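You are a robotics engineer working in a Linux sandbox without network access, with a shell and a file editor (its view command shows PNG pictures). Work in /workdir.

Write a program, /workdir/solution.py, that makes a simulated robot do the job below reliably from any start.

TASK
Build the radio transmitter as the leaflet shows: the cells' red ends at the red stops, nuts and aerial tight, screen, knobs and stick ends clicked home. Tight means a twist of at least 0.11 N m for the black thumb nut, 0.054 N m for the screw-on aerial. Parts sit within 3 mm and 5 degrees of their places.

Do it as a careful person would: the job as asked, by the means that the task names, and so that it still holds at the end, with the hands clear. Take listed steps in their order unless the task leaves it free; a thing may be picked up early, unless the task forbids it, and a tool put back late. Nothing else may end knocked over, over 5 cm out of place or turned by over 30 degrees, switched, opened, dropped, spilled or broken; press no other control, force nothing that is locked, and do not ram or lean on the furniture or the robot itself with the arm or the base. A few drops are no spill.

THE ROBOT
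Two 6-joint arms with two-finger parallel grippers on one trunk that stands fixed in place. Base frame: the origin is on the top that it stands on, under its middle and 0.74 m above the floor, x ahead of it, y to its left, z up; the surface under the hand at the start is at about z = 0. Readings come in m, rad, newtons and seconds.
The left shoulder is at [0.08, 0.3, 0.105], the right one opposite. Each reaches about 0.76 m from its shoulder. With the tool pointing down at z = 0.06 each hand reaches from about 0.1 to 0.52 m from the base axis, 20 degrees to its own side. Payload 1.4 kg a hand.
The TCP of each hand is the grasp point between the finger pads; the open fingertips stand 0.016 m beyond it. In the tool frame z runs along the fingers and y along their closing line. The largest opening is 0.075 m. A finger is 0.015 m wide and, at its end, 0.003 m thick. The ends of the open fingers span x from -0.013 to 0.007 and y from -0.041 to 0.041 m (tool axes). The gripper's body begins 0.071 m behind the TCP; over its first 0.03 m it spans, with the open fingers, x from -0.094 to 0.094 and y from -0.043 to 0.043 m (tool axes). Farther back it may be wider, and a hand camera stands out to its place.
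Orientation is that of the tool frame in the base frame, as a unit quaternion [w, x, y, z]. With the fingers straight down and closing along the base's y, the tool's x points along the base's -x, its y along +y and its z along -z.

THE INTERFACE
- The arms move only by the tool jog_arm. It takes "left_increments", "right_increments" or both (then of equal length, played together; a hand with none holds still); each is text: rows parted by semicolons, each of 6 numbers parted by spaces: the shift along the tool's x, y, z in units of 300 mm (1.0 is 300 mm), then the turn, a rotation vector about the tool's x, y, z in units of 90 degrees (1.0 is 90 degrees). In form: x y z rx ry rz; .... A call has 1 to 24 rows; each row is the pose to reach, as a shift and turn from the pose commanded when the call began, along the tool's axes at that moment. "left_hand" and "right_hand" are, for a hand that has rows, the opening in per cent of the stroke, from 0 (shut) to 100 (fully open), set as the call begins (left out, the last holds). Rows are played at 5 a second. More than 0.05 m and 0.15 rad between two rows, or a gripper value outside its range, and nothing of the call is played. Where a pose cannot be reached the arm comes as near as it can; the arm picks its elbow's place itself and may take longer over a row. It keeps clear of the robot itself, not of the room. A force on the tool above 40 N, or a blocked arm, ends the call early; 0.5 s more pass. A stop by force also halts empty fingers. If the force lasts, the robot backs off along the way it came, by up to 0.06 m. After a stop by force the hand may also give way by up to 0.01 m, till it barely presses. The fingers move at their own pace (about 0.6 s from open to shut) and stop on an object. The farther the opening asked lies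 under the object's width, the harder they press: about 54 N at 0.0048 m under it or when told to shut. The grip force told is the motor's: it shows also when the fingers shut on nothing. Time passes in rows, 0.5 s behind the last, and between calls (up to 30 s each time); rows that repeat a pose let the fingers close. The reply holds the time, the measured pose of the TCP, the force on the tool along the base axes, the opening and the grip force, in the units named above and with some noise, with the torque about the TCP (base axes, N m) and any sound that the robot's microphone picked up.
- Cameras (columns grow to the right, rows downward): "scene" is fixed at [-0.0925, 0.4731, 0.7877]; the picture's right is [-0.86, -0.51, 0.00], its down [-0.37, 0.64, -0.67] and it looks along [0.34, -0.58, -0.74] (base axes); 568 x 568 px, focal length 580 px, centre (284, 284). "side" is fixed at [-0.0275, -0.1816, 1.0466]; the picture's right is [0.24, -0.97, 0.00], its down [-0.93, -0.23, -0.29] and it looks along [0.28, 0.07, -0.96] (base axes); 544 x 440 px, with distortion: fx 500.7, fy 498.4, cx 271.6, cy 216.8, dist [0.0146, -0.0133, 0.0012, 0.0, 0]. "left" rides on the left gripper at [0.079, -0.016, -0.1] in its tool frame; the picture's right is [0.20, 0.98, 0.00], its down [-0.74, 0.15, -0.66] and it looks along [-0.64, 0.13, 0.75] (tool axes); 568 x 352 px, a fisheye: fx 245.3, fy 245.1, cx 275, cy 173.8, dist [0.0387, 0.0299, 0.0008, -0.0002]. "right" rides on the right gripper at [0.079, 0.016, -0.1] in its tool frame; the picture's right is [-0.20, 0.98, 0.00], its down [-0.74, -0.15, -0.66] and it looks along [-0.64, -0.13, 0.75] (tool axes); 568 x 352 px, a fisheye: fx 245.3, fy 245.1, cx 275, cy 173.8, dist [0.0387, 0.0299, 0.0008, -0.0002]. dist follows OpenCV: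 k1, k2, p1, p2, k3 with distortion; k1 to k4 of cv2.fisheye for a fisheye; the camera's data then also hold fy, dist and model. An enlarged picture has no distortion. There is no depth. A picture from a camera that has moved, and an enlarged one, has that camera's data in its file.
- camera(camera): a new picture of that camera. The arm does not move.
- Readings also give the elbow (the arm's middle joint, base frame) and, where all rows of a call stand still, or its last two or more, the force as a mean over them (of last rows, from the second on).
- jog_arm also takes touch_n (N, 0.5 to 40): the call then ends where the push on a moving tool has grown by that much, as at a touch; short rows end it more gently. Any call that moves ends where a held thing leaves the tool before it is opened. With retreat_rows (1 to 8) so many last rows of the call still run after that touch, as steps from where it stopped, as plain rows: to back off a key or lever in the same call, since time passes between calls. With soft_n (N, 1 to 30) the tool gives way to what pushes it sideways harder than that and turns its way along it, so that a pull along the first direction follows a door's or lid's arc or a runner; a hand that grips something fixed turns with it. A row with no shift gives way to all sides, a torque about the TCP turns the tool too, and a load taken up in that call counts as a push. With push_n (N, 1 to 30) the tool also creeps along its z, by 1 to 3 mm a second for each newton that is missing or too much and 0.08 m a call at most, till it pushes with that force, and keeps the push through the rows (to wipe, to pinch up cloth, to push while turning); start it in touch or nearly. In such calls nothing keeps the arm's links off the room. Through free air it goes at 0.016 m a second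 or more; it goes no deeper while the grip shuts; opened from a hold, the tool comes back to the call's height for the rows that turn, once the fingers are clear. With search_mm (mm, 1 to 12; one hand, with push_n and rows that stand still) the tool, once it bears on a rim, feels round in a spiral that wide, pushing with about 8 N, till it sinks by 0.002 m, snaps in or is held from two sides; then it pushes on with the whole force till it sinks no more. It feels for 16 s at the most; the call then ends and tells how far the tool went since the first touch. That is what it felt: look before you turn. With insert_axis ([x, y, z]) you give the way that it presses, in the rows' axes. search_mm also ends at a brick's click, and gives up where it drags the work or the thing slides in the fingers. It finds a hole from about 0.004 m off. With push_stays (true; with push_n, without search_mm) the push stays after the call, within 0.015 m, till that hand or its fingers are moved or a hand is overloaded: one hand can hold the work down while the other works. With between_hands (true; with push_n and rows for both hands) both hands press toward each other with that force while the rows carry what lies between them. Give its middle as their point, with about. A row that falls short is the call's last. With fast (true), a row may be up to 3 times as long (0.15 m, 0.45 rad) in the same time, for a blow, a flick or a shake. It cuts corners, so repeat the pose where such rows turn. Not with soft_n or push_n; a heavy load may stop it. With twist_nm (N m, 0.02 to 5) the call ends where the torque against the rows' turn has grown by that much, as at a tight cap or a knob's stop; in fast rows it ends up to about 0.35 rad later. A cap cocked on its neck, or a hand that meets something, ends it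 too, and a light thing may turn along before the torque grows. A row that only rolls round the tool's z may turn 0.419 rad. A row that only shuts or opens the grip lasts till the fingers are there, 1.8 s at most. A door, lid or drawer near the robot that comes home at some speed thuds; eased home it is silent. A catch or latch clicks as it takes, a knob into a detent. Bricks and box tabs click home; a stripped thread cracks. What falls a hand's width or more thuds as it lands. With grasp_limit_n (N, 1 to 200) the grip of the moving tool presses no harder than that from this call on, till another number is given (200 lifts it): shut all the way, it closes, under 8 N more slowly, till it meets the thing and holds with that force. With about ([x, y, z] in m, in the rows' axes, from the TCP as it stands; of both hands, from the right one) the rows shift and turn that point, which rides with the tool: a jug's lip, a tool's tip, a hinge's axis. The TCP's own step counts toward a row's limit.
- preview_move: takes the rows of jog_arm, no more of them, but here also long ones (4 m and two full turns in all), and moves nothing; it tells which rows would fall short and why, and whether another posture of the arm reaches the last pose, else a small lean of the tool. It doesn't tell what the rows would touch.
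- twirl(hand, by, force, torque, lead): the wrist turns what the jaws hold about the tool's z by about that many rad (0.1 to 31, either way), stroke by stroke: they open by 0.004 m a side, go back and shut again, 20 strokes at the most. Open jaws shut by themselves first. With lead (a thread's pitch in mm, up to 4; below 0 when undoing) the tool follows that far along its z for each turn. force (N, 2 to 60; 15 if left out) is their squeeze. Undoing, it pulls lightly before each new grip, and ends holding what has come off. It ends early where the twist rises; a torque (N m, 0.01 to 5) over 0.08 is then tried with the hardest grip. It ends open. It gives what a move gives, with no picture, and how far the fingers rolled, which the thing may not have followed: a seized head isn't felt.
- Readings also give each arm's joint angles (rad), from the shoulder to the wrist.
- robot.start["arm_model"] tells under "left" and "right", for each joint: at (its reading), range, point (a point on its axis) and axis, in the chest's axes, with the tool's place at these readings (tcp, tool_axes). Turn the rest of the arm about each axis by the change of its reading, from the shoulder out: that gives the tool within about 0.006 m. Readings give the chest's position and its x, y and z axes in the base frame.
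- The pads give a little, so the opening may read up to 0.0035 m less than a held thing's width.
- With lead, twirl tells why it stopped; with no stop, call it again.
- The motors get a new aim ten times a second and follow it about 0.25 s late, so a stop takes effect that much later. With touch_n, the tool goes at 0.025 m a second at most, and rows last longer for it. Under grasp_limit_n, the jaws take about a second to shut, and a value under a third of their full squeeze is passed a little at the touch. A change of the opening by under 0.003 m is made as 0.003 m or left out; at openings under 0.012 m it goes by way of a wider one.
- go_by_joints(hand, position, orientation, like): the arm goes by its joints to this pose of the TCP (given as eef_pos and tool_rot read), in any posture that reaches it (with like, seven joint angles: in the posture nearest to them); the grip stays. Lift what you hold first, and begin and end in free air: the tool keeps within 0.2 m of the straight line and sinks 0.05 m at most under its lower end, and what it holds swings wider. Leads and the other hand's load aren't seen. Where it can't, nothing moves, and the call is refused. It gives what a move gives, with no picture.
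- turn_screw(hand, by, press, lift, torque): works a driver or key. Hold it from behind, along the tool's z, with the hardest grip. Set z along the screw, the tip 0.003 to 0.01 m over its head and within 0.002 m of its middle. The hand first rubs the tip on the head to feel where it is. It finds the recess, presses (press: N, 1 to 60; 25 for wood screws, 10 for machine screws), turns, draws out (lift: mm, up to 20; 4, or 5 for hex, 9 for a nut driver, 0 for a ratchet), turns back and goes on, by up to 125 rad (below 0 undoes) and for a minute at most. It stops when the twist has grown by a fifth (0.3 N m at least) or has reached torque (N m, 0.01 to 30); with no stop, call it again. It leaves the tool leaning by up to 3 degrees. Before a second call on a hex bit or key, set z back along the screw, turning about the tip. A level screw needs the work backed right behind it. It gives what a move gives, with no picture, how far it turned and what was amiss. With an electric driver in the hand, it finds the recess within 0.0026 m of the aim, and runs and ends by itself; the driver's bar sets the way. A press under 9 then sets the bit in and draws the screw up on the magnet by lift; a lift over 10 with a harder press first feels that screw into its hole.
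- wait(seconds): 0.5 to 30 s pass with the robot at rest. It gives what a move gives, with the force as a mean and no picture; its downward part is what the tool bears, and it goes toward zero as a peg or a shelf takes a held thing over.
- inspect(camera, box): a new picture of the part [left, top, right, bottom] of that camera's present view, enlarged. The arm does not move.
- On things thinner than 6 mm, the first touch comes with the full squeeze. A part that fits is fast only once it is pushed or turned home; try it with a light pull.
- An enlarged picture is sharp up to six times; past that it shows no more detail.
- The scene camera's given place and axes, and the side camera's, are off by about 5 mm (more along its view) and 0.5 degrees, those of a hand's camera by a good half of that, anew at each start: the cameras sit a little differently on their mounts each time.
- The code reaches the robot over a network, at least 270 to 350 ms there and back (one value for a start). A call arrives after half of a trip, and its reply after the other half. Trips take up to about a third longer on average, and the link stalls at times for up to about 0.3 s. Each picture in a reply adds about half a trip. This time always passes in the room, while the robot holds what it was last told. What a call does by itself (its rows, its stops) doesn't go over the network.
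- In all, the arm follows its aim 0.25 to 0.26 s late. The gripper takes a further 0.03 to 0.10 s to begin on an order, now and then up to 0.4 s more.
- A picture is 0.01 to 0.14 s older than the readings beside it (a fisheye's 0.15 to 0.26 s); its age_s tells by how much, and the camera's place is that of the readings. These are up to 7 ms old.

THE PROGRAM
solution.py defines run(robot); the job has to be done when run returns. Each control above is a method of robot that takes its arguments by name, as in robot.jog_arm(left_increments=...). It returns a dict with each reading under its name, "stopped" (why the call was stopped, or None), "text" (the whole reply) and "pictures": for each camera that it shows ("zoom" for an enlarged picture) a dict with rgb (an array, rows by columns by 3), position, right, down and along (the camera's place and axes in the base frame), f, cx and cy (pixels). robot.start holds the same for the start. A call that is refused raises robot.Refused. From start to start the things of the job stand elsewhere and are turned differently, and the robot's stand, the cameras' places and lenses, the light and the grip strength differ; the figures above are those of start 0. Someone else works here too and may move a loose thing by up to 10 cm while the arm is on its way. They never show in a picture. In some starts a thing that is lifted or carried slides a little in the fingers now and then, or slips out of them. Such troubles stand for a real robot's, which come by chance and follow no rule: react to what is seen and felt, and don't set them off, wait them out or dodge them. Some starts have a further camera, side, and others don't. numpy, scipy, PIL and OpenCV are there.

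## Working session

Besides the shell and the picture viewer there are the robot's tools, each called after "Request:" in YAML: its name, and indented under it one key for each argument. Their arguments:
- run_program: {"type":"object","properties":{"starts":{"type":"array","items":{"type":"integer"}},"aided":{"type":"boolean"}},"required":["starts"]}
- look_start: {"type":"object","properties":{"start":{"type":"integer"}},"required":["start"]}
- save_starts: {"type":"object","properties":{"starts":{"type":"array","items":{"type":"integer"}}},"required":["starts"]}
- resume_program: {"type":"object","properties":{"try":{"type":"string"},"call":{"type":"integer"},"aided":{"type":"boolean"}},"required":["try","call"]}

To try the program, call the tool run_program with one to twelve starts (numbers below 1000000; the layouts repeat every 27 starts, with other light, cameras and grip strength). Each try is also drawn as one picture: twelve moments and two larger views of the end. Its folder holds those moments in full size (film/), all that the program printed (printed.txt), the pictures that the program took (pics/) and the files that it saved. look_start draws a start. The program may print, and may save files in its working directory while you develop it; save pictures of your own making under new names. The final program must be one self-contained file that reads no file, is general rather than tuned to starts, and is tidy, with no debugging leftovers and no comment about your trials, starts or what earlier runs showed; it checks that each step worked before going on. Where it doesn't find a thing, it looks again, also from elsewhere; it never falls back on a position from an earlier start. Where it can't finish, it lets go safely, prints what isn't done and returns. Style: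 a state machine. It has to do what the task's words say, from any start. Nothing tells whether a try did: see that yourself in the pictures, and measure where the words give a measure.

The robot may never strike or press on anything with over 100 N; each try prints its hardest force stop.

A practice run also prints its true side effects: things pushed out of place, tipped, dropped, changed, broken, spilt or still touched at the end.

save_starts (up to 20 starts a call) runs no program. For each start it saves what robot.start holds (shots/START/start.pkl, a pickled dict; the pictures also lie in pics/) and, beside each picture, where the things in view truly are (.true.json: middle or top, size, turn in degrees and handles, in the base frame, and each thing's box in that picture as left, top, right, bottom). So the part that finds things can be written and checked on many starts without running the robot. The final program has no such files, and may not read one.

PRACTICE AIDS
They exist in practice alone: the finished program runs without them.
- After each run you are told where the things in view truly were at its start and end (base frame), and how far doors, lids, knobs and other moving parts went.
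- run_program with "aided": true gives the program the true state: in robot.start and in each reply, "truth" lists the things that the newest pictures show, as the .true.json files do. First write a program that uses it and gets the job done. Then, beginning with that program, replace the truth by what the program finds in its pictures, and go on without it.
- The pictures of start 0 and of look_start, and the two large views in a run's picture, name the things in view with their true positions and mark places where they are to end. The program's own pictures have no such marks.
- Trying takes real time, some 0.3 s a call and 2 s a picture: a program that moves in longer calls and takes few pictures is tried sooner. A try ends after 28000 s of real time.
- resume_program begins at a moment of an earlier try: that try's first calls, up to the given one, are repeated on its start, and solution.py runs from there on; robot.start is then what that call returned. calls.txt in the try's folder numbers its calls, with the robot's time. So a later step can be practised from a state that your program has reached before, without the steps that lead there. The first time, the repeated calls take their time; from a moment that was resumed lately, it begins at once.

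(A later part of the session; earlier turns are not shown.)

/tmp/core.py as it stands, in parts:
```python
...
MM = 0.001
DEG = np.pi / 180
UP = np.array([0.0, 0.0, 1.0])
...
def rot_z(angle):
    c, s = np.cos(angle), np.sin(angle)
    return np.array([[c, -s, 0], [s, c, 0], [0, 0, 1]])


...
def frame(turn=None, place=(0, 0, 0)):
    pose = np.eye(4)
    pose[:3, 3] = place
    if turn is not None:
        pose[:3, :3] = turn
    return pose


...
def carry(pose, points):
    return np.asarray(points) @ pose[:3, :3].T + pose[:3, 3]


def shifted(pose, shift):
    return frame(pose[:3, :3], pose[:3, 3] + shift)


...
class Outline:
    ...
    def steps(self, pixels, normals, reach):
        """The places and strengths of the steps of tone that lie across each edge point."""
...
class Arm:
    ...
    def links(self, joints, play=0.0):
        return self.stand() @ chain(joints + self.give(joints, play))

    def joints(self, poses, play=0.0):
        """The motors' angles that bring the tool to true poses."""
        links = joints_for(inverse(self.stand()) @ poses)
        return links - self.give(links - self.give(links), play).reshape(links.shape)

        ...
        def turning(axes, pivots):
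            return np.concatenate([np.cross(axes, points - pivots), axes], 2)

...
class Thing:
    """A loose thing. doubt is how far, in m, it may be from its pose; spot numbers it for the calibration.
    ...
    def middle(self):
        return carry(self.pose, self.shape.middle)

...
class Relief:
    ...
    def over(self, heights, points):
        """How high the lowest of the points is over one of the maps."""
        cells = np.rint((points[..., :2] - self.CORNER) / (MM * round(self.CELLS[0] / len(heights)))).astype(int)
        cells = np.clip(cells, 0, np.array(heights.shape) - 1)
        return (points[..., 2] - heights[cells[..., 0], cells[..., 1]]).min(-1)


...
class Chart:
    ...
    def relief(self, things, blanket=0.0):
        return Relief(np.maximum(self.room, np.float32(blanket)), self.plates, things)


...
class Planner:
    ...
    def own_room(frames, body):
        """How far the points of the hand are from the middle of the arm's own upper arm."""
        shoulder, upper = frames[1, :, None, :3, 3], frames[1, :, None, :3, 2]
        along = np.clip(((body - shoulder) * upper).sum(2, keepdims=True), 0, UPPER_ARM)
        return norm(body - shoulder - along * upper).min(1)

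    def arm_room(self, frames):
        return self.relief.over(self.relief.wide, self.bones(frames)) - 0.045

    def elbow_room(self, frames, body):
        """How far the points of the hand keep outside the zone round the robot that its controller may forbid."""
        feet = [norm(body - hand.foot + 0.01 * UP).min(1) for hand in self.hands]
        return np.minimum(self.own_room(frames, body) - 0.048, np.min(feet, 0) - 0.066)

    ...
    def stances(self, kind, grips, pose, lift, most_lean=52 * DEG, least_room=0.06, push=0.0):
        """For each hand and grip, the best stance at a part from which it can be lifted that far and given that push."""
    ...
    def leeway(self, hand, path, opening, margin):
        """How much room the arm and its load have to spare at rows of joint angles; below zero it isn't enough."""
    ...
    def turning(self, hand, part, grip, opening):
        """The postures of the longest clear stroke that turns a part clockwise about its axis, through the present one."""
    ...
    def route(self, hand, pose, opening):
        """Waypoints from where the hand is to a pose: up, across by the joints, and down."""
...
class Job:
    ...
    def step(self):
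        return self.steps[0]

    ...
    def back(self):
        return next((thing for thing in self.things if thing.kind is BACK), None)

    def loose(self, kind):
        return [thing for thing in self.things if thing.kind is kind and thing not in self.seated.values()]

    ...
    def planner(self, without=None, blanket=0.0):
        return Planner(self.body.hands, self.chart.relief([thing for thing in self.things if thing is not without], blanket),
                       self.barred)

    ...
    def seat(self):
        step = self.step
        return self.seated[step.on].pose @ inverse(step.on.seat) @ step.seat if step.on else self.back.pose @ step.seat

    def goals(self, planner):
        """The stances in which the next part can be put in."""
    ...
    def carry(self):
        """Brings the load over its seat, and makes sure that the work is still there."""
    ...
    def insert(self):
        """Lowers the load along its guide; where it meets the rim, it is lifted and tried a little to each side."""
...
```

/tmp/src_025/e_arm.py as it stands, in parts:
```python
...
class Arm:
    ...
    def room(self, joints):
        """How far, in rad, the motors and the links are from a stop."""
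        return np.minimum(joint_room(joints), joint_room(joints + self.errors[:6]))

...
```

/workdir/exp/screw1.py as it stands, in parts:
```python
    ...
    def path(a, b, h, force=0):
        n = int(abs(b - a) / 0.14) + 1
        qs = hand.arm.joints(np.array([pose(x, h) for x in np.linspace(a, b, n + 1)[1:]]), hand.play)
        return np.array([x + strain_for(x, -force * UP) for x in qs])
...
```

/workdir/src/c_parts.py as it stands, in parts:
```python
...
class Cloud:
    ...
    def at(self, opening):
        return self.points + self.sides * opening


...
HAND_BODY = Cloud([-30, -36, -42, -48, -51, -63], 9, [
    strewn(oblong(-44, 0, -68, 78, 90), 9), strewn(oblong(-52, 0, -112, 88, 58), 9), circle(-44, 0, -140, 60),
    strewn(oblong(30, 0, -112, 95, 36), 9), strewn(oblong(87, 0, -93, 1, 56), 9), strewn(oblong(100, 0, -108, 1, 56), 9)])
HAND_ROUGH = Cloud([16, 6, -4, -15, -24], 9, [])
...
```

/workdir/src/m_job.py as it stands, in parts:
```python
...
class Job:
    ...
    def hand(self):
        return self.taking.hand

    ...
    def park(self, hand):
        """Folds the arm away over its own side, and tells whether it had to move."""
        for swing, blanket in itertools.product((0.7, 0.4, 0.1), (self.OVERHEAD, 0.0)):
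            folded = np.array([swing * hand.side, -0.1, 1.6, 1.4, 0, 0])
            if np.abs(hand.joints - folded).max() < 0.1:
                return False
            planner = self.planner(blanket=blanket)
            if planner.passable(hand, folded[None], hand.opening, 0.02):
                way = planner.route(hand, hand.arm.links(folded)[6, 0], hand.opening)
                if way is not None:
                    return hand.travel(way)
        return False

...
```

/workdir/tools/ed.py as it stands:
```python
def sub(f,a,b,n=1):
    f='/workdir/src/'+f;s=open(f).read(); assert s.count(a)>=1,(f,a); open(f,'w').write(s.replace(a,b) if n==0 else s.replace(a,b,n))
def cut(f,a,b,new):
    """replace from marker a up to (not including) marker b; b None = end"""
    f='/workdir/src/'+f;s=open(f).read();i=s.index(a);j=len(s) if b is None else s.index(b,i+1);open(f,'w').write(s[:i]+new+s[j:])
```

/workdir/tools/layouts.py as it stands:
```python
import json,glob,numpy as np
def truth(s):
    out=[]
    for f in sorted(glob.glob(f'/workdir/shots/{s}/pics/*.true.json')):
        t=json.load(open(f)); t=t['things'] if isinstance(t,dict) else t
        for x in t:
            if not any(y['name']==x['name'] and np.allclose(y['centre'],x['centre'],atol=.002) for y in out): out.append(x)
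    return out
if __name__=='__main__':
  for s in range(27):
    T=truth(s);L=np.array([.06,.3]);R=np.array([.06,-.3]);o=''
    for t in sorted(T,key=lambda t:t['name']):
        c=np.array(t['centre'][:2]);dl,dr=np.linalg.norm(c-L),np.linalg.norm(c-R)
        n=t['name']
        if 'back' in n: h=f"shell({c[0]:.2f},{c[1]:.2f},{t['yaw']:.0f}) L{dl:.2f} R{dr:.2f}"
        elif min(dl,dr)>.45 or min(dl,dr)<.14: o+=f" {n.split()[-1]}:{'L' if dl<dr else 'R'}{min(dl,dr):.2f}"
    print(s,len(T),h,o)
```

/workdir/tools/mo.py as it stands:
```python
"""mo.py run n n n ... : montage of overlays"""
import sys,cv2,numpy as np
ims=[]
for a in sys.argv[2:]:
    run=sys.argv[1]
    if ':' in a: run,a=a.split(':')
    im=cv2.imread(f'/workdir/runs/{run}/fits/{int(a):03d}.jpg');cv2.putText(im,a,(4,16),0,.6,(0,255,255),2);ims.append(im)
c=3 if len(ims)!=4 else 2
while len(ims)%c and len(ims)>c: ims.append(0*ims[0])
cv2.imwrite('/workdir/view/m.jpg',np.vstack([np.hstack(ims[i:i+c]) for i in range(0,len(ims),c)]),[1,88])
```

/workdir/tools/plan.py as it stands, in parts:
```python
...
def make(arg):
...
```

```bash
cd /workdir; export OMP_NUM_THREADS=1 OPENBLAS_NUM_THREADS=1; rm resume.txt; cat src/f_world.py; cat > /tmp/t.py <<'E'
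import sys;sys.path.insert(0,'/workdir/tools')
from plan import *
j=make('runs/028_start243/ck/0249.pkl');L,R=j.body.hands
L.joints=np.array([.7,-.09,1.59,1.4,0,0]);R.joints=np.array([.91,.29,1.75,.99,-.03,.15]);R.opening=.032
print(j.chart.wall)
for swing in (.7,.4,.1):
  for bl in (.055,0):
    P=j.planner(blanket=bl);f=np.array([-swing,-.1,1.6,1.4,0,0]);fr=R.arm.links(f)
    print(swing,bl,P.leeway(R,f[None],.032,.02)*1e3,P.arm_room(fr)*1e3,fr[6,0,:3,3],P.route(R,fr[6,0],.032) is not None)
E
python /tmp/t.py
```

```text
# ---------------------------------------------------------------- what stands on the table

class Thing:
    """A loose thing. doubt is how far, in m, it may be from its pose; spot numbers it for the calibration.

    It is askew if it lies on or against other things.
    """

    def __init__(self, kind, pose, doubt, askew=False):
        self.kind, self.shape = kind, kind.shape
        self.put(pose, doubt, askew)

    @property
    def middle(self):
        return carry(self.pose, self.shape.middle)

    @property
    def rested(self):
        """Its pose as the table or the tray gives it, free of the small errors of a sighting."""
        if self.askew or self.kind is CELL and self.middle[2] > 11 * MM or self.kind.lowest(self.pose) > 3 * MM:
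            return self.pose
        pose, rest = max(itertools.product(self.kind.spins(self.pose), self.kind.stances),
                         key=lambda pair: pair[0][2, :3] @ pair[1][2, :3])
        tilt = np.cross(pose[:3, :3] @ rest[2, :3], UP)
        return shifted(self.kind.resting(rot(tilt) @ pose[:3, :3]), self.middle * [1, 1, 0])

    def put(self, pose, doubt, askew=False):
        self.pose, self.doubt, self.askew, self.spot = pose, doubt, askew, None


def disc(radius):
    steps = np.arange(-int(radius), int(radius) + 1)
    return (np.hypot(*np.meshgrid(steps, steps)) <= radius).astype(np.uint8)


class Relief:
    """The heights over the table in cells of 1 mm, and widened copies of them for bulkier parts of the arms."""

    CORNER, CELLS, TALL = np.array([-0.4, -1.0]), (1240, 1900), 1.0

    def __init__(self, room, feet, things):
        heights = np.zeros(self.CELLS, np.float32)
        hulls = [carry(thing.pose, solid.corners) for thing in things for solid in thing.shape.solids]
        for corners in sorted(hulls, key=lambda hull: hull[:, 2].max()):
            self.draw(heights, corners)
        heights = np.maximum(heights, room)
        self.wide = cv2.dilate(cv2.dilate(heights, np.ones((9, 9)))[::8, ::8], disc(5))
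        self.exact = heights = np.maximum(heights, feet)
        self.fine = cv2.dilate(heights, disc(1.5))
        self.coarse = cv2.dilate(cv2.dilate(heights, np.ones((3, 3)))[::2, ::2], disc(3))

    @classmethod
    def draw(cls, heights, corners):
        cells = np.rint((corners[:, 1::-1] - cls.CORNER[::-1]) / MM * 16).astype(np.int32)
        cv2.fillConvexPoly(heights, cv2.convexHull(cells), float(corners[:, 2].max()), shift=4)

    def over(self, heights, points):
        """How high the lowest of the points is over one of the maps."""
        cells = np.rint((points[..., :2] - self.CORNER) / (MM * round(self.CELLS[0] / len(heights)))).astype(int)
        cells = np.clip(cells, 0, np.array(heights.shape) - 1)
        return (points[..., 2] - heights[cells[..., 0], cells[..., 1]]).min(-1)


def opened(mask, radius):
    return cv2.morphologyEx(mask.astype(np.uint8), cv2.MORPH_OPEN, disc(max(radius, 1))) > 0


def widened(mask, radius):
    return cv2.dilate(mask.astype(np.uint8), disc(radius)) > 0


class Chart:
    """What is known of the table and the room round it, in cells of 4 mm."""

    PITCH, UNSEEN, FRONT = 4 * MM, 70 * MM, 0.47

    def __init__(self, feet, wall):
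        self.post, self.plates = np.zeros((2,) + Relief.CELLS, np.float32)
        Relief.draw(self.post, circle(0, 0, 65, 108))
        Relief.draw(self.post, oblong(-150, 0, 1000, 350, 60))
        for x, y, _ in np.array(feet) / MM:
            Relief.draw(self.plates, oblong(x, y, 57, 73, 201, 6))
            Relief.draw(self.plates, circle(x, y, 150, 84))
        self.fixed = (self.post + self.plates)[::4, ::4] > 0
        self.x, self.y = np.indices(self.fixed.shape) * self.PITCH + Relief.CORNER[:, None, None]
        self.points = np.stack([self.x, self.y, 0 * self.x], 2)
        reach = np.min([norm(self.points[..., :2] - foot[:2]) for foot in feet], 0)
        self.bench = (self.x > 0) & (self.y < 0.63) & (reach < 0.58) & ~self.fixed
        self.bare, self.explained, self.wall = np.zeros_like(self.fixed), np.zeros_like(self.fixed), wall
        self.update([])

    def cell(self, point):
        return tuple(np.clip(np.rint((point[:2] - Relief.CORNER) / self.PITCH), 0, np.array(self.x.shape) - 1).astype(int))

    def add(self, picture, table, shown):
        """Notes where a picture shows the table, and gives the cells of which it shows the whole surroundings."""
        pixels = picture.project(self.points)
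        inside = picture.holds(pixels) & (unit(picture.pose[:3, 3] - self.points)[..., 2] > 0.4)
        u, v = np.moveaxis(np.clip(np.rint(pixels), 0, picture.size - 1).astype(int), 2, 0)
        self.bare |= opened(inside & table[v, u], 2)
        return ~widened(~(inside & shown[v, u] | self.fixed), 6)

    def around(self, point, radius):
        return self.bench & (norm(self.points[..., :2] - point[:2]) < radius)

    def update(self, things):
        """Takes what is neither bare nor explained for a foreign thing, for a wall, or for the leaflet that leans away."""
        covered = np.zeros(Relief.CELLS, np.float32)
        for thing in things:
            Relief.draw(covered, carry(thing.pose, thing.shape.corners))
        self.explained |= covered[::4, ::4] > 0
        unknown = ~(self.bare | self.fixed | self.explained)
        wide = widened(opened(unknown, 11), 3) & unknown
        self.wall = min([self.wall, *self.y[0, self.bare.sum(0) > 25] + 0.01])
        self.walled = wide & ((self.x > self.FRONT) | (self.y < self.wall))
        self.open = self.bench & widened(~self.walled, 9)
        self.puzzling = opened(unknown & self.bench & ~self.walled & ~widened(self.explained, 2), 1)
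        foot = np.maximum.accumulate(np.where(self.walled, 0, self.x), 0)
        foreign = wide | opened(unknown, 2) & ~widened(self.explained, 10)
        heights = np.where(self.walled, np.minimum(0.02 + 2.2 * (self.x - foot), 0.28), foreign * self.UNSEEN)
        heights[(self.y < self.wall) | wide & (self.x > 0.68)] = Relief.TALL
        self.room = np.maximum(np.kron(heights.astype(np.float32), np.ones((4, 4), np.float32)), self.post)

    def pare(self, point):
        """Lets the fingers brush a little closer along an arm's foot plate, for a part that lies against it."""
        near = np.kron(norm((self.points - point)[..., :2]) < 0.06, np.ones((4, 4), bool))
        self.plates = np.where(near, cv2.erode(self.plates, disc(3)), self.plates)

    def relief(self, things, blanket=0.0):
        return Relief(np.maximum(self.room, np.float32(blanket)), self.plates, things)
-0.63
0.7 0.055 [-0.47] [127.16] [ 0.24 -0.45  0.2 ] False
0.7 0 [-0.47] [182.16] [ 0.24 -0.45  0.2 ] False
0.4 0.055 [-0.47] [127.16] [ 0.28 -0.39  0.2 ] False
0.4 0 [-0.47] [182.16] [ 0.28 -0.39  0.2 ] False
0.1 0.055 [-0.47] [127.15] [ 0.29 -0.33  0.2 ] False
0.1 0 [-0.47] [182.15] [ 0.29 -0.33  0.2 ] False
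```

View /workdir/runs/028_start243/chart040.png

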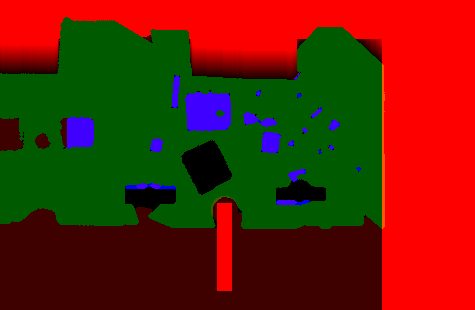

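```bash
cd /workdir; export OMP_NUM_THREADS=1 OPENBLAS_NUM_THREADS=1; sed -n 76,135p src/e_arm.py; cat >> /tmp/t.py <<'E'
for h in (L,R):
  for f in ([.7,-.1,1.6,1.4,0,0],[.7,-.1,1.5,1.3,0,0],[.7,-.1,1.55,1.25,0,0],[.7,-.2,1.6,1.2,0,0]):
    f=np.array(f)*[h.side,1,1,1,1,1];fr=h.arm.links(f);pts=carry(fr[6,0],np.vstack([HAND_BODY.at(.032)[::2],HAND_ROUGH.at(.032)]))
    print(h.name,f,h.arm.room(f[None]),P.own_room(fr,pts[None,::3])*1e3,P.elbow_room(fr,pts[None,::3])*1e3,fr[6,0,:3,3],P.leeway(h,f[None],.032,.02)*1e3)
E
python /tmp/t.py | tail -8
```

```text
    frames = chain(joints)
    torques = np.cross(joint_axes(frames), frames[6, :, :3, 3] - frames[:6, :, :3, 3]) @ force
    return (torques.T / STIFFNESS).reshape(np.shape(joints))


def in_rows(corners, shift, turn):
    """Joint angles along straight lines through the corners, with no more than that shift and turn of the tool between two."""
    path = []
    for start, end in zip(corners, corners[1:]):
        shares = np.linspace(0, 1, 100)
        poses = chain(start + np.outer(shares, end - start))[6]
        turns = np.linalg.norm(np.diff(poses[:, :3, :3], axis=0), axis=(1, 2)) / 2 ** 0.5
        rows = np.r_[0, np.cumsum(np.maximum(norm(np.diff(poses[:, :3, 3], axis=0)) / shift, turns / turn) + 1e-9)]
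        count = int(rows[-1]) + 1
        path += list(start + np.outer(np.interp(np.arange(1, count + 1) * rows[-1] / count, rows, shares), end - start))
    return path


class Arm:
    """Turns the motors' readings into true poses and back.

    The errors are the joints' offsets, their sag under weight, the shift and tilt of the arm's foot,
    and the shift and turn of the camera about the fingertips.
    """

    USUAL = np.r_[np.zeros(6), np.array([0, 0.06, -0.08, 0.55, 0.85, 0.1]) * DEG, 0, 0, -3 * MM, 0, -0.9 * DEG, np.zeros(6)]
    SPREAD = np.r_[np.array([0.6, 0.8, 1.5, 2.5, 2.0, 2.0, 0.01, 0.06, 0.15, 0.3, 0.4, 0.15]) * DEG,
                   np.array([10, 3, 2]) * MM, [0.4 * DEG] * 2, [0.25 * MM] * 3, [0.3 * DEG] * 3]

    def __init__(self, foot, mount):
        self.foot, self.mount, self.errors = np.array(foot), mount, self.USUAL.copy()

    def stand(self):
        return frame(rot([*self.errors[15:17], 0]), self.foot + self.errors[12:15])

    def camera(self):
        """The camera's pose in the tool frame."""
        tips = frame(None, [0, 0, FINGERTIP])
        return nudged(tips, self.errors[17:]) @ inverse(tips) @ self.mount

    def give(self, joints, play=0.0):
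        """How far the links stand from where the motors are."""
        give = self.errors[:6] + self.errors[6:12] * weight_torques(chain(joints))
        give[:, 0] += play
        return give

    def links(self, joints, play=0.0):
        return self.stand() @ chain(joints + self.give(joints, play))

    def joints(self, poses, play=0.0):
        """The motors' angles that bring the tool to true poses."""
        links = joints_for(inverse(self.stand()) @ poses)
        return links - self.give(links - self.give(links), play).reshape(links.shape)

    def room(self, joints):
        """How far, in rad, the motors and the links are from a stop."""
        return np.minimum(joint_room(joints), joint_room(joints + self.errors[:6]))

    def rates(self, joints, frames, points):
        """How points that the camera carries along shift and turn with each error."""
left [ 0.7 -0.1  1.6  1.4  0.   0. ] [0.14] [130.04] [82.04] [0.25 0.46 0.21] [23.2]
left [ 0.7 -0.1  1.5  1.3  0.   0. ] [0.24] [156.75] [108.75] [0.28 0.49 0.24] [43.2]
left [ 0.7  -0.1   1.55  1.25  0.    0.  ] [0.29] [160.38] [112.38] [0.28 0.49 0.23] [53.2]
left [ 0.7 -0.2  1.6  1.2  0.   0. ] [0.34] [163.31] [115.31] [0.28 0.48 0.25] [63.2]
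right [-0.7 -0.1  1.6  1.4  0.   0. ] [0.02] [107.45] [59.45] [ 0.24 -0.45  0.2 ] [-0.47]
right [-0.7 -0.1  1.5  1.3  0.   0. ] [0.12] [130.17] [82.17] [ 0.27 -0.47  0.23] [19.53]
right [-0.7  -0.1   1.55  1.25  0.    0.  ] [0.17] [133.98] [85.98] [ 0.27 -0.48  0.21] [29.53]
right [-0.7 -0.2  1.6  1.2  0.   0. ] [0.22] [137.01] [89.01] [ 0.27 -0.47  0.23] [39.53]
```

```bash
cd /workdir; PYTHONPATH=tools python - <<'E'
from ed import *
sub('m_job.py','folded = np.array([swing * hand.side, -0.1, 1.6, 1.4, 0, 0])','folded = np.array([swing * hand.side, -0.2, 1.65, 1.25, 0, 0])')
E
awk '$1>=590 && $1<=690' runs/028_start252/log.txt | grep -v 'glide\|travel\|take_aim\|ORACLE' | cut -c1-250 | sed -n '1,75p'; echo ....; awk '$1>=1170 && $1<=1195' runs/028_start252/log.txt | grep -v 'glide\|travel\|take_aim\|ORACLE' | cut -c1-250
```

```text
 593 1068.6  pic 126 load thumb nut True 0.663 off [ 0.36 -0.15 -0.5   0.13  1.49  0.15] 
 593 1068.6  pic 126 locate face shell True 0.797 168 moved [ 0.32  0.38  0.23 -0.05 -0.07 -0.2 ] z 18.4 tilt 0.09
 593 1068.6    guide back shell 0.813 111 [ 0.    0.   -0.   -0.02 -0.03  0.02]
 596 1072.7 == insert thumb nut pat 0.95 real 1488 cpu 75 mem 357
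 600 1078.7    press 2.5 [-0.61 -0.57  4.1  -0.35 -0.03  0.05]
 600 1078.7 == start_thread thumb nut pat 0.95 real 1500 cpu 75 mem 357 h 4.1
 600 1078.7 == run_down thumb nut pat 0.95 real 1500 cpu 75 mem 357
 601 1080.6    stroke 3 by 0.44 left [ 0.23 -0.92 -0.26 -0.52  0.4   0.26]
 602 1082.2    stroke 3 by -0.43 left [-1.04 -0.79  1.29  0.19 -0.18 -0.35]
 603 1084.7    stroke 3 by 0.43 left [-0.89 -2.14  2.07 -0.44  0.04 -0.15]
 604 1086.6    stroke 3 by -0.43 left [ 0.19 -0.08 -0.54  0.2   0.15 -0.12]
 605 1088.3    jog_arm left {'twist_nm': 0.12, 'left_hand': 0.0} F [3.6, -0.9, 2.9] T -0.04 op 0.02 55.0 STOP stopped in row 4 (left hand): the torque grew by the amount asked; the commanded pose is now the measured one
 605 1088.3    stroke 3 by 0.07 left [  0.44   0.1   -0.32  -0.13  -0.26 -20.28]
 605 1088.3 == tighten thumb nut pat 0.95 real 1515 cpu 75 mem 357
 607 1090.8    stroke 2 by -0.07 left [-0.34  0.53  0.8  -0.14 -0.16 -0.03]
 608 1090.8  pic 127 locate face shell True 0.789 428 moved [-0.19 -0.28  0.04  0.13 -0.05  0.21] z 18.2 tilt 0.14
 609 1093.0    stroke 2 by -0.00 left [ 0.09  0.07  1.    0.13 -0.06  0.05]
 610 1094.6    jog_arm left {'left_hand': 0.0} F [1.7, 0.0, 1.2] T 0.0 op 0.02 54.8  
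 611 1096.3    press 8 [-0.56  1.34  0.   -1.41  0.06 -0.31]
 612 1099.7    stroke 12 by 0.42 left [-0.38 -1.28  2.41 -0.49 -0.2  -0.06]
 613 1100.9 == run_down thumb nut pat 0.94 real 1538 cpu 75 mem 357
 614 1102.8    stroke 3 by -0.43 left [-0.9  -0.83 -0.53  0.23  0.18 -0.27]
 615 1104.9    jog_arm left {'twist_nm': 0.12, 'left_hand': 0.0} F [2.5, -1.9, 3.7] T -0.06 op 0.021 54.7 STOP stopped in row 5 (left hand): the torque grew by the amount asked; the commanded pose is now the measured one
 615 1104.9    stroke 3 by 0.25 left [ -1.4   -2.12  -0.12  -0.18  -0.04 -10.4 ]
 615 1104.9 == tighten thumb nut pat 0.94 real 1545 cpu 75 mem 357
 617 1107.8    stroke 3 by -0.25 left [-0.92 -0.33  1.1   0.05 -0.14 -0.11]
 618 1107.8  pic 128 locate face shell True 0.796 424 moved [-0.12 -0.22  0.02  0.12 -0.06 -0.09] z 18.2 tilt 0.13
 619 1110.0    stroke 2 by 0.00 left [ 0.14 -0.71  0.4  -0.04 -0.07  0.13]
 620 1111.6    jog_arm left {'left_hand': 0.0} F [2.2, -0.8, -0.4] T -0.05 op 0.021 54.7  
 621 1113.3    press 8 [-0.17  1.68  0.6  -1.16 -0.02 -0.13]
 622 1116.7    stroke 12 by 0.43 left [-0.92 -2.26  2.19 -0.52  0.04  0.01]
 623 1118.0 == run_down thumb nut pat 0.94 real 1569 cpu 75 mem 357
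 624 1119.9    stroke 3 by -0.43 left [-1.65 -0.41 -0.51  0.21  0.16 -0.12]
 625 1122.1    jog_arm left {'twist_nm': 0.12, 'left_hand': 0.0} F [1.5, -1.4, 1.0] T -0.03 op 0.021 54.9 STOP stopped in row 4 (left hand): the torque grew by the amount asked; the commanded pose is now the measured one
 625 1122.1    stroke 3 by 0.20 left [ -1.42  -1.79  -0.27  -0.06   0.01 -13.03]
 625 1122.1 == tighten thumb nut pat 0.94 real 1577 cpu 75 mem 357
 627 1124.8    stroke 2 by -0.20 left [-0.85 -0.61  0.69  0.13  0.09 -0.12]
 628 1124.8  pic 129 locate face shell True 0.774 427 moved [ 0.55  0.2   0.19  0.08 -0.06  0.11] z 18.4 tilt 0.09
 629 1126.9    stroke 2 by -0.00 left [ 0.25 -0.31  0.97  0.01  0.02 -0.09]
 630 1128.6    jog_arm left {'left_hand': 0.0} F [-0.3, 0.2, 0.2] T -0.04 op 0.02 55.2  
 631 1130.2    press 8 [-0.02  2.13  0.03 -1.12 -0.02 -0.09]
 632 1133.7    stroke 12 by 0.42 left [-0.91 -1.96  2.58 -0.6  -0.11 -0.2 ]
 633 1134.9 == run_down thumb nut pat 0.93 real 1600 cpu 76 mem 357
 634 1136.7    stroke 3 by -0.43 left [-1.03  0.6  -0.74  0.1   0.25 -0.25]
 635 1139.2    stroke 3 by 0.43 left [-0.51 -1.55  0.88 -0.45 -0.15 -0.14]
 636 1141.0    stroke 3 by -0.43 left [-0.93 -0.91 -0.06  0.1   0.25 -0.42]
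 637 1143.0    jog_arm left {'twist_nm': 0.12, 'left_hand': 0.0} F [4.1, -2.9, 3.0] T -0.03 op 0.02 55.7 STOP stopped in row 5 (left hand): the torque grew by the amount asked; the commanded pose is now the measured one
 637 1143.0    stroke 3 by 0.18 left [ -0.81  -1.59   0.89   0.03  -0.18 -14.32]
 637 1143.0 == tighten thumb nut pat 0.93 real 1614 cpu 76 mem 357
 639 1145.7    stroke 2 by -0.18 left [-0.35 -1.02  1.37  0.08 -0.07 -0.09]
 640 1145.7  pic 130 locate face shell True 0.79 421 moved [-0.03 -0.17  0.01  0.1  -0.05  0.04] z 18.2 tilt 0.11
 641 1147.8    stroke 2 by -0.00 left [ 0.05 -0.82  0.28  0.02 -0.14 -0.05]
 642 1149.5    jog_arm left {'left_hand': 0.0} F [0.8, 0.2, 0.6] T -0.01 op 0.02 54.9  
 643 1151.1    press 8 [-0.14  2.3   0.61 -1.3   0.14 -0.21]
 644 1154.6    stroke 12 by 0.42 left [-1.1  -2.57  1.96 -0.53  0.05 -0.42]
 645 1155.9 == run_down thumb nut pat 0.93 real 1636 cpu 76 mem 357
 646 1157.5    stroke 3 by -0.43 left [-1.04  1.08  0.9   0.19  0.02 -0.05]
 647 1159.8    jog_arm left {'twist_nm': 0.12, 'left_hand': 0.0} F [0.5, -0.2, 1.2] T -0.05 op 0.021 55.0 STOP stopped in row 5 (left hand): the torque grew by the amount asked; the commanded pose is now the measured one
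 647 1159.8    stroke 3 by 0.40 left [-0.58  0.03  0.68  0.   -0.16 -1.33]
 647 1159.8 == tighten thumb nut pat 0.93 real 1641 cpu 76 mem 357
 649 1162.7    stroke 3 by -0.40 left [-0.34 -1.31  0.06 -0.21  0.11 -0.05]
 650 1162.7  pic 131 locate face shell True 0.785 419 moved [ 0.34  0.03  0.04  0.12 -0.05 -0.  ] z 18.2 tilt 0.13
 651 1164.9    stroke 2 by -0.00 left [ 0.2  -0.39  2.    0.05  0.02 -0.22]
 652 1166.5    jog_arm left {'left_hand': 0.0} F [1.0, 0.5, -0.1] T 0.01 op 0.02 55.0  
 653 1168.2    press 8 [-0.01  1.32 -0.8  -1.34 -0.18  0.04]
 654 1171.6    stroke 12 by 0.43 left [-0.56 -1.84  3.8  -0.52  0.05 -0.11]
 655 1172.8 == run_down thumb nut pat 0.92 real 1661 cpu 76 mem 357
 656 1174.7    stroke 3 by -0.43 left [-0.2  -0.08 -0.29  0.13 -0.07 -0.3 ]
 657 1176.6    jog_arm left {'twist_nm': 0.12, 'left_hand': 0.0} F [1.0, -1.1, 2.2] T -0.02 op 0.021 55.4 STOP stopped in row 5 (left hand): the torque grew by the amount asked; the commanded pose is now the measured one
 657 1176.6    stroke 3 by 0.14 left [ -0.64  -0.44  -0.42  -0.02   0.03 -16.4 ]
 657 1176.6 == tighten thumb nut pat 0.92 real 1666 cpu 76 mem 357
 659 1179.3    stroke 2 by -0.14 left [-0.5   0.22  1.02 -0.03 -0.06  0.02]
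 660 1179.3  pic 132 locate face shell True 0.777 413 moved [ 0.06 -0.55  0.05  0.08 -0.03  0.12] z 18.3 tilt 0.09
 661 1181.5    stroke 2 by -0.00 left [ 0.64 -0.59  0.41 -0.15 -0.11 -0.09]
 662 1183.1    jog_arm left {'left_hand': 0.0} F [-0.2, -0.4, 0.7] T 0.02 op 0.02 55.1  
....
1170 2040.0  pic 178 locate face shell True 0.763 421 moved [ 0.37  0.22 -0.04  0.07 -0.   -0.11] z 18.2 tilt 0.07
1171 2042.2    stroke 2 by 0.01 left [-0.1  -0.64  0.24 -0.03  0.04  0.14]
1172 2043.9    jog_arm left {'left_hand': 0.0} F [0.5, -0.4, 1.7] T 0.01 op 0.021 54.2  
1173 2045.5    press 8 [-0.25  1.37  1.04 -1.32  0.09 -0.4 ]
1174 2048.2    stroke 4 by 0.12 left [-0.28 -1.88  1.72 -0.71 -0.3  -0.97]
1175 2049.4 == run_down thumb nut pat 0.69 real 3394 cpu 89 mem 357
1176 2051.1    stroke 2 by -0.13 left [ 0.31 -0.23 -0.56  0.05 -0.04 -0.19]
1177 2052.8    jog_arm left {'twist_nm': 0.12, 'left_hand': 0.0} F [3.1, -1.4, 2.7] T -0.17 op 0.021 54.8 STOP stopped in row 3 (left hand): the torque grew by the amount asked; the commanded pose is now the measured one
1177 2052.8    stroke 1 by 0.06 left [-0.72 -1.67 -0.2  -0.06  0.04 -4.8 ]
1177 2052.8 == tighten thumb nut pat 0.69 real 3398 cpu 89 mem 357
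1179 2055.7    stroke 2 by -0.06 left [-0.09  0.56  0.25  0.13  0.03  0.05]
1180 2055.7  pic 179 locate face shell True 0.794 418 moved [ 0.16 -0.1   0.13  0.06 -0.04 -0.02] z 18.3 tilt 0.08
1181 2057.9    stroke 2 by -0.00 left [ 0.02 -1.25  0.06  0.12 -0.16 -0.21]
1182 2059.5    jog_arm left {'left_hand': 0.0} F [1.4, -0.3, 0.8] T -0.03 op 0.021 55.0  
1183 2061.2    press 8 [-0.14  1.19  0.74 -1.41  0.04 -0.08]
1184 2062.8    jog_arm left {'twist_nm': 0.2, 'left_hand': 0.0} F [1.7, -1.5, 1.3] T -0.09 op 0.021 54.4 STOP stopped in row 4 (left hand): the torque grew by the amount asked; the commanded pose is now the measured one
1184 2062.8    stroke 4 by 0.05 left [-0.89 -1.07  0.11  0.1  -0.01 -5.47]
1186 2065.6    stroke 2 by -0.05 left [-0.56  0.06  0.56 -0.03  0.17  0.19]
1187 2067.2    jog_arm left {'left_hand': 0.0} F [1.8, 0.1, 0.2] T -0.03 op 0.021 55.0  
1188 2068.9    press 8 [-0.36  1.56  0.04 -1.09  0.03 -0.1 ]
1189 2070.4    jog_arm left {'twist_nm': 0.2, 'left_hand': 0.0} F [4.6, -2.2, 3.6] T -0.11 op 0.021 55.1 STOP stopped in row 4 (left hand): the torque grew by the amount asked; the commanded pose is now the measured one
1189 2070.4    stroke 4 by 0.04 left [-1.2  -1.55  0.81 -0.23 -0.13 -6.04]
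1189 2070.4 == check thumb nut pat 0.68 real 3429 cpu 89 mem 357 h 1.7
1194 2076.2  pic 180 locate face shell True 0.749 327 moved [ 0.05 -0.52  0.02  0.05  0.01  0.17] z 18.2 tilt 0.05
1194 2076.2    seated? thumb nut 0.751 [-0.33 -0.83 -0.2  -0.26  0.08 -1.58]
1194 2076.2 == choose knob pat 1.00 real 3438 cpu 89 mem 357
1194 2076.2 plan knob [ 0.44 -0.04  0.01] 2 0.0s [('right', 0, '', 18, 32, 0.69, array([ 0.44, -0.04,  0.  ])), ('right', 0, '', 18, 32, 0.8, array([0.33, 0.08, 0.04]))]
1194 2076.2 == approach knob pat 0.97 real 3438 cpu 89 mem 357
```

```bash
cd /workdir; export OMP_NUM_THREADS=1 OPENBLAS_NUM_THREADS=1; ls runs/028_start252/ck | tr '\n' ' '; awk '$1>=554 && $1<=592' runs/028_start252/log.txt | grep 'plan' | cut -c1-250; cat > /tmp/t.py <<'E'
import sys;sys.path.insert(0,'/workdir/tools')
from plan import *
j=make(sys.argv[1]);j.thing=j.loose(j.step.kind)[0]
P=j.planner(j.thing);print(j.seat[:3,3],j.chart.wall)
for (h,g),s in j.goals(P).items():
    print(h.name,g.lean,'cost %.2f'%s.cost,len(P.turning(h,s.part,g,s.opening)),s.opening)
g=j.step.kind.grips[0]
for hand in j.body.hands:
    angles=np.arange(0,45)*.14;part=shifted(j.seat,2*MM*UP)
    path,lifted=(hand.arm.joints(np.array([part@frame(rot_z(-a),height*UP)@g.pose for a in angles])) for height in(0,.022))
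    fr=hand.arm.links(path);body=HAND_BODY.at(.03)@fr[6,:,:3,:3].transpose(0,2,1)+fr[6,:,None,:3,3]
    print(hand.name);np.set_printoptions(precision=0,linewidth=260)
    o=np.argsort(path[:,5])
    for n,v in(('roll',path[:,5]*57.3),('body',P.relief.over(P.relief.fine,body)*1e3),('arm',P.arm_room(fr)*1e3),('room',hand.arm.room(path)*100),('lift',hand.arm.room(lifted)*100),('q3',path[:,2]*57.3),('q4',path[:,3]*57.3)): print(n,' '.join('%4d'%x for x in v[o]))
E
python /tmp/t.py runs/028_start252/ck/0554.pkl; python tools/mo.py 028_start252 127 179; cp runs/028_start252/chart0*.png /tmp/ 2>/dev/null; ls runs/028_start252/*.png
```

```text
0106.pkl 0118.pkl 0149.pkl 0156.pkl 0177.pkl 0208.pkl 0238.pkl 0259.pkl 0287.pkl 0315.pkl 0353.pkl 0372.pkl 0399.pkl 0425.pkl 0448.pkl 0477.pkl 0554.pkl 0575.pkl 1194.pkl 1229.pkl 1250.pkl 1281.pkl 1286.pkl 1306.pkl 1326.pkl 1355.pkl 1360.pkl 1382.pkl 1402.pkl 1431.pkl 1444.pkl 1457.pkl 1470.pkl 1483.pkl 1506.pkl 1526.pkl 1600.pkl  554 1004.9 plan thumb nut [ 0.27 -0.23  0.01] 1 0.4s [('right', 0, '', 22, 36, 0.0, array([ 0.27, -0.23,  0.  ])), ('right', 0, '', 22, 36, 0.0, array([ 0.14, -0.  ,  0.  ]))]
 575 1037.2 plan thumb nut [ 0.14 -0.    0.01] 1 0.4s [('left', 0, '', 22, 36, 0.01, array([ 0.14, -0.  ,  0.  ])), ('left', 0, '', 22, 36, 3.55, array([0.45, 0.07, 0.04]))]
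[0.45 0.07 0.04] -0.478
left 0 cost 3.55 5 0.0358
left
roll -174 -165 -156 -148 -139 -130 -122 -113 -105  -97  -89  -81  -73  -65  -58  -50  -43  -35  -28  -20  -14   -7    0    7   14   22   29   37   44   52   59   67   75   83   91   99  107  115  124  132  141  150  158  167  176
body   45   51   45   43   43   47   52   43   43   47   47   41   53   55   55   54   55   55   55   54   53   43   42   43   43   44   51   45   45   45   55   55   45   45   55   55   55   55   43   45   43   55   43   43   45
arm  132  132  132  132  132  132  132  124  106  106   89   71   71   54   54   36   36   36   36   35   52   51   69   69   70   88   89  106  124  135  135  136  136  135  135  135  135  132  132  132  132  132  132  132  132
room  -98  -83  -67  -52  -37  -22   -7    7   18   15   13   10    8    4    1   -2   -6  -11  -21  -21  -21  -21  -21  -21  -21  -21  -17  -10   -5   -1    2    5    8   11   14   16   17    2  -11  -26  -41  -57  -72  -87 -103
lift  -98  -83  -67  -52  -37  -22   -7    7    8    6    3    0   -2   -7  -12  -20  -26  -25  -25  -25  -25  -25  -25  -25  -25  -25  -25  -25  -26  -17  -10   -5   -1    1    4    7    9    2  -11  -26  -41  -57  -72  -87 -103
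q3   75   75   74   73   71   70   67   65   62   59   56   52   49   45   40   36   31   24   13   13   13   13   13   13   13   13   18   27   32   37   42   46   50   54   57   60   63   66   68   70   72   73   74   75   75
q4   72   72   73   73   74   74   75   76   77   78   80   81   83   85   87   89   91   94  100  100  100  100  100  100  100  100   98   93   90   88   86   84   82   81   79   78   77   76   75   74   73   73   73   72   72
right
roll -172 -164 -155 -146 -138 -129 -121 -113 -104  -96  -88  -80  -72  -65  -57  -49  -42  -34  -27  -19  -12   -4    2   10   17   24   32   39   47   54   61   69   77   85   93  101  109  118  126  134  143  152  160  169  178
body   55   55   43   45   41   40   38   36   34   32   30   28   32   37   25   23   22   21   31   30   30   29   29   19   19   20   21   33   34   25   26   28   40   31   33   35   37   40   52   54   55   45   45   55   55
arm  129  127  118  100   92   91   90   89   88   87   86   85   84   83   82   82   81   81   80   80   79   79   79  104  104   90   90   91   91   91   92   92   93   93   94   94   95   95   96   96  110  123  127  129  129
room  -95  -80  -65  -50  -35  -20  -18  -18  -18  -17  -17  -16  -16  -16  -15  -15  -15  -15  -14  -14  -14  -14  -14  -14  -14  -14  -15  -15  -15  -15  -16  -16  -16  -17  -17  -18  -18  -18  -19  -31  -46  -61  -76  -91 -106
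lift  -95  -80  -65  -50  -35  -23  -22  -22  -21  -21  -20  -20  -20  -19  -19  -19  -18  -18  -18  -18  -18  -18  -18  -18  -18  -18  -18  -18  -19  -19  -19  -20  -20  -20  -21  -21  -22  -22  -23  -31  -45  -61  -76  -91 -106
q3   32   30   26   17   14   14   14   14   14   14   14   14   14   14   14   14   14   14   14   14   14   14   14   14   14   14   14   14   14   14   14   14   14   14   14   14   14   14   14   14   14   25   29   31   32
q4   88   89   90   95   96   96   96   96   95   95   95   95   95   94   94   94   94   94   94   94   93   93   93   93   94   94   94   94   94   94   94   95   95   95   95   95   96   96   96   96   96   91   89   88   87
runs/028_start252/chart035.png
runs/028_start252/chart044.png
runs/028_start252/chart052.png
runs/028_start252/film.png
```

View /workdir/runs/028_start252/film.png

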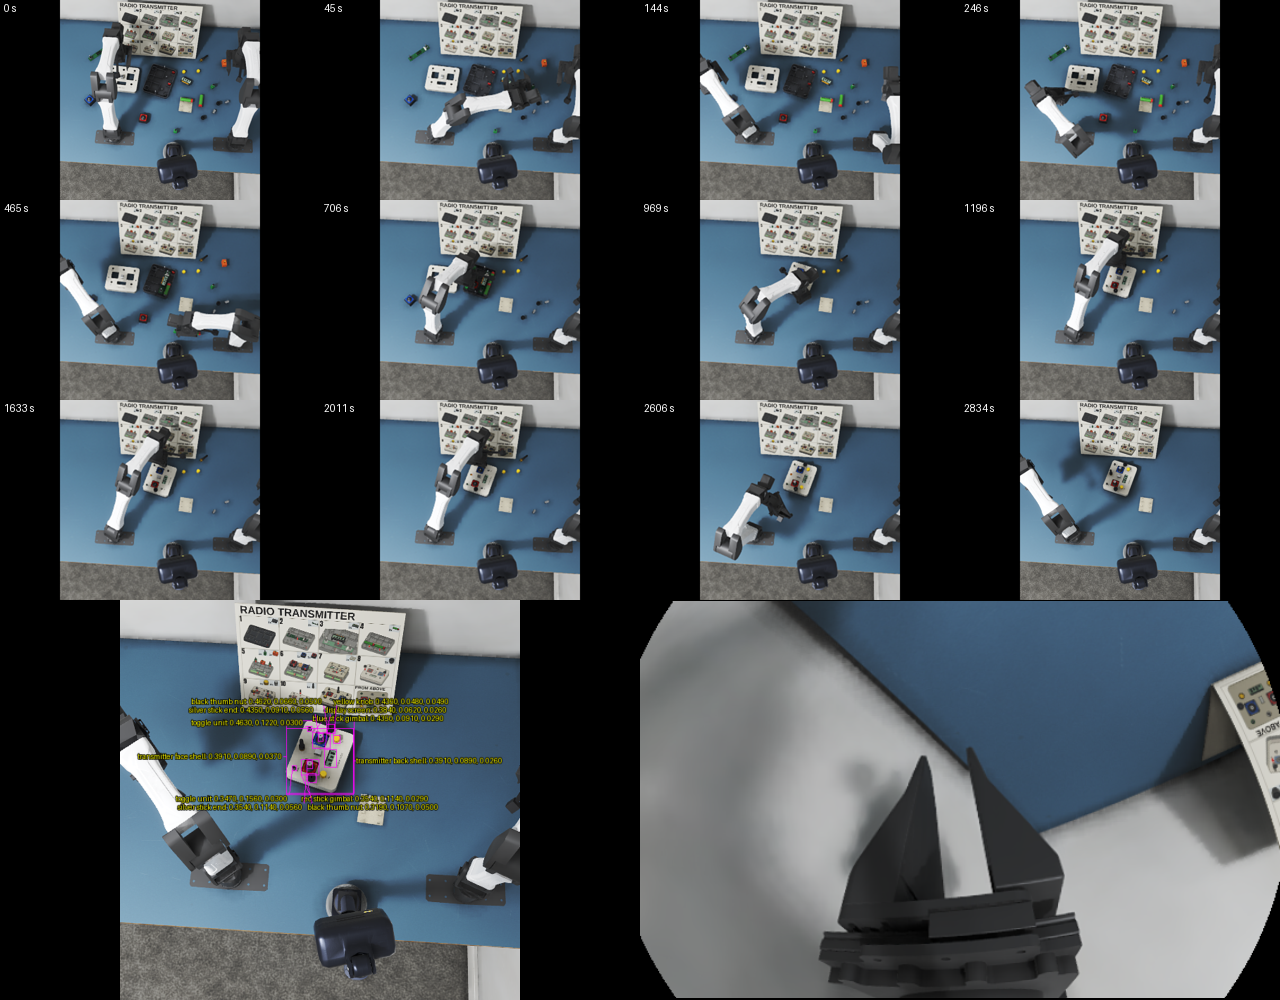

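```bash
cd /workdir; export OMP_NUM_THREADS=1 OPENBLAS_NUM_THREADS=1; cat src/[a-y]_*.py > /tmp/core.py; cat > /tmp/t.py <<'E'
import sys;sys.path.insert(0,'/workdir/tools')
from plan import *
import glob
for n in range(27):
    runs=[r for r in sorted(glob.glob('runs/02[4578]_start*')) if int(r.split('start')[1])%27==n and glob.glob(r+'/ck/*')]
    out=[]
    j=make(sorted(glob.glob(runs[-1]+'/ck/*.pkl'))[0] if runs else str(n))
    j.things[:]=[j.back]
    for step in list(j.steps):
        if step.twist:
            P=j.planner();st=P.stances(step.kind,step.kind.grips,j.seat,step.rise+.012,most_lean=25*DEG,least_room=.04)
            best={}
            for (h,g),s in st.items(): best[abs(g.lean)]=max(best.get(abs(g.lean),0),len(P.turning(h,s.part,g,s.opening)))
            out.append(best)
        j.seated[step]=Thing(step.kind,j.seat,.001);j.things.append(j.seated[step]);j.steps.pop(0)
    print(n,j.back.middle[:2],out)
E
python /tmp/t.py
```

```text
0 [0.17 0.07] [{0: 31, 20: 27}, {0: 12, 20: 16}, {0: 31, 20: 28}]
1 [0.3  0.05] [{0: 31, 20: 27}, {0: 31, 20: 28}, {0: 30, 20: 28}]
2 [ 0.23 -0.08] [{0: 31, 20: 29}, {0: 31, 20: 27}, {0: 30, 20: 28}]
3 [0.2  0.08] [{0: 31, 20: 35}, {0: 31, 20: 28}, {0: 30, 20: 28}]
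4 [0.17 0.12] [{0: 31, 20: 28}, {0: 13, 20: 23}, {0: 31, 20: 25}]
5 [0.29 0.15] [{0: 31, 20: 35}, {0: 31, 20: 28}, {0: 30, 20: 28}]
6 [ 0.3  -0.04] [{0: 30, 20: 28}, {20: 27, 0: 31}, {0: 30, 20: 28}]
7 [0.26 0.05] [{0: 31, 20: 28}, {0: 30, 20: 28}, {0: 31, 20: 27}]
8 [0.23 0.16] [{0: 32, 20: 35}, {0: 31, 20: 34}, {0: 32, 20: 35}]
9 [0.38 0.09] [{0: 31, 20: 28}, {0: 4, 20: 22}, {0: 30, 20: 28}]
10 [0.29 0.05] [{0: 31, 20: 28}, {0: 30, 20: 28}, {0: 30, 20: 28}]
11 [ 0.31 -0.05] [{0: 30, 20: 28}, {20: 27, 0: 30}, {0: 30, 20: 26}]
12 [0.18 0.08] [{0: 16, 20: 24}, {0: 30, 20: 28}, {0: 31, 20: 35}]
13 [ 0.2  -0.16] [{0: 31, 20: 27}, {20: 19, 0: 11}, {0: 32, 20: 35}]
14 [0.17 0.14] [{0: 13, 20: 21}, {0: 31, 20: 33}, {0: 32, 20: 34}]
15 [0.19 0.13] [{0: 31, 20: 25}, {0: 31, 20: 28}, {0: 32, 20: 32}]
16 [0.29 0.1 ] [{0: 31, 20: 28}, {0: 30, 20: 28}, {0: 31, 20: 28}]
17 [ 0.34 -0.23] [{0: 30, 20: 28}, {0: 31, 20: 35}, {0: 30, 20: 28}]
18 [ 0.18 -0.03] [{0: 31, 20: 27}, {0: 31, 20: 21}, {0: 31, 20: 25}]
19 [0.33 0.17] [{0: 30, 20: 28}, {0: 31, 20: 34}, {0: 30, 20: 28}]
20 [ 0.37 -0.14] [{20: 28, 0: 30}, {0: 10, 20: 28}, {20: 27, 0: 30}]
21 [0.29 0.15] [{0: 31, 20: 34}, {0: 30, 20: 27}, {0: 30, 20: 28}]
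22 [0.3  0.16] [{0: 30, 20: 34}, {0: 30, 20: 27}, {0: 31, 20: 34}]
23 [ 0.29 -0.15] [{0: 30, 20: 28}, {0: 31, 20: 35}, {0: 31, 20: 28}]
24 [0.23 0.13] [{0: 31, 20: 27}, {0: 32, 20: 34}, {0: 30, 20: 28}]
25 [ 0.25 -0.14] [{0: 31, 20: 35}, {0: 31, 20: 28}, {0: 31, 20: 35}]
26 [0.2  0.13] [{0: 31, 20: 28}, {0: 32, 20: 33}, {0: 31, 20: 28}]
```

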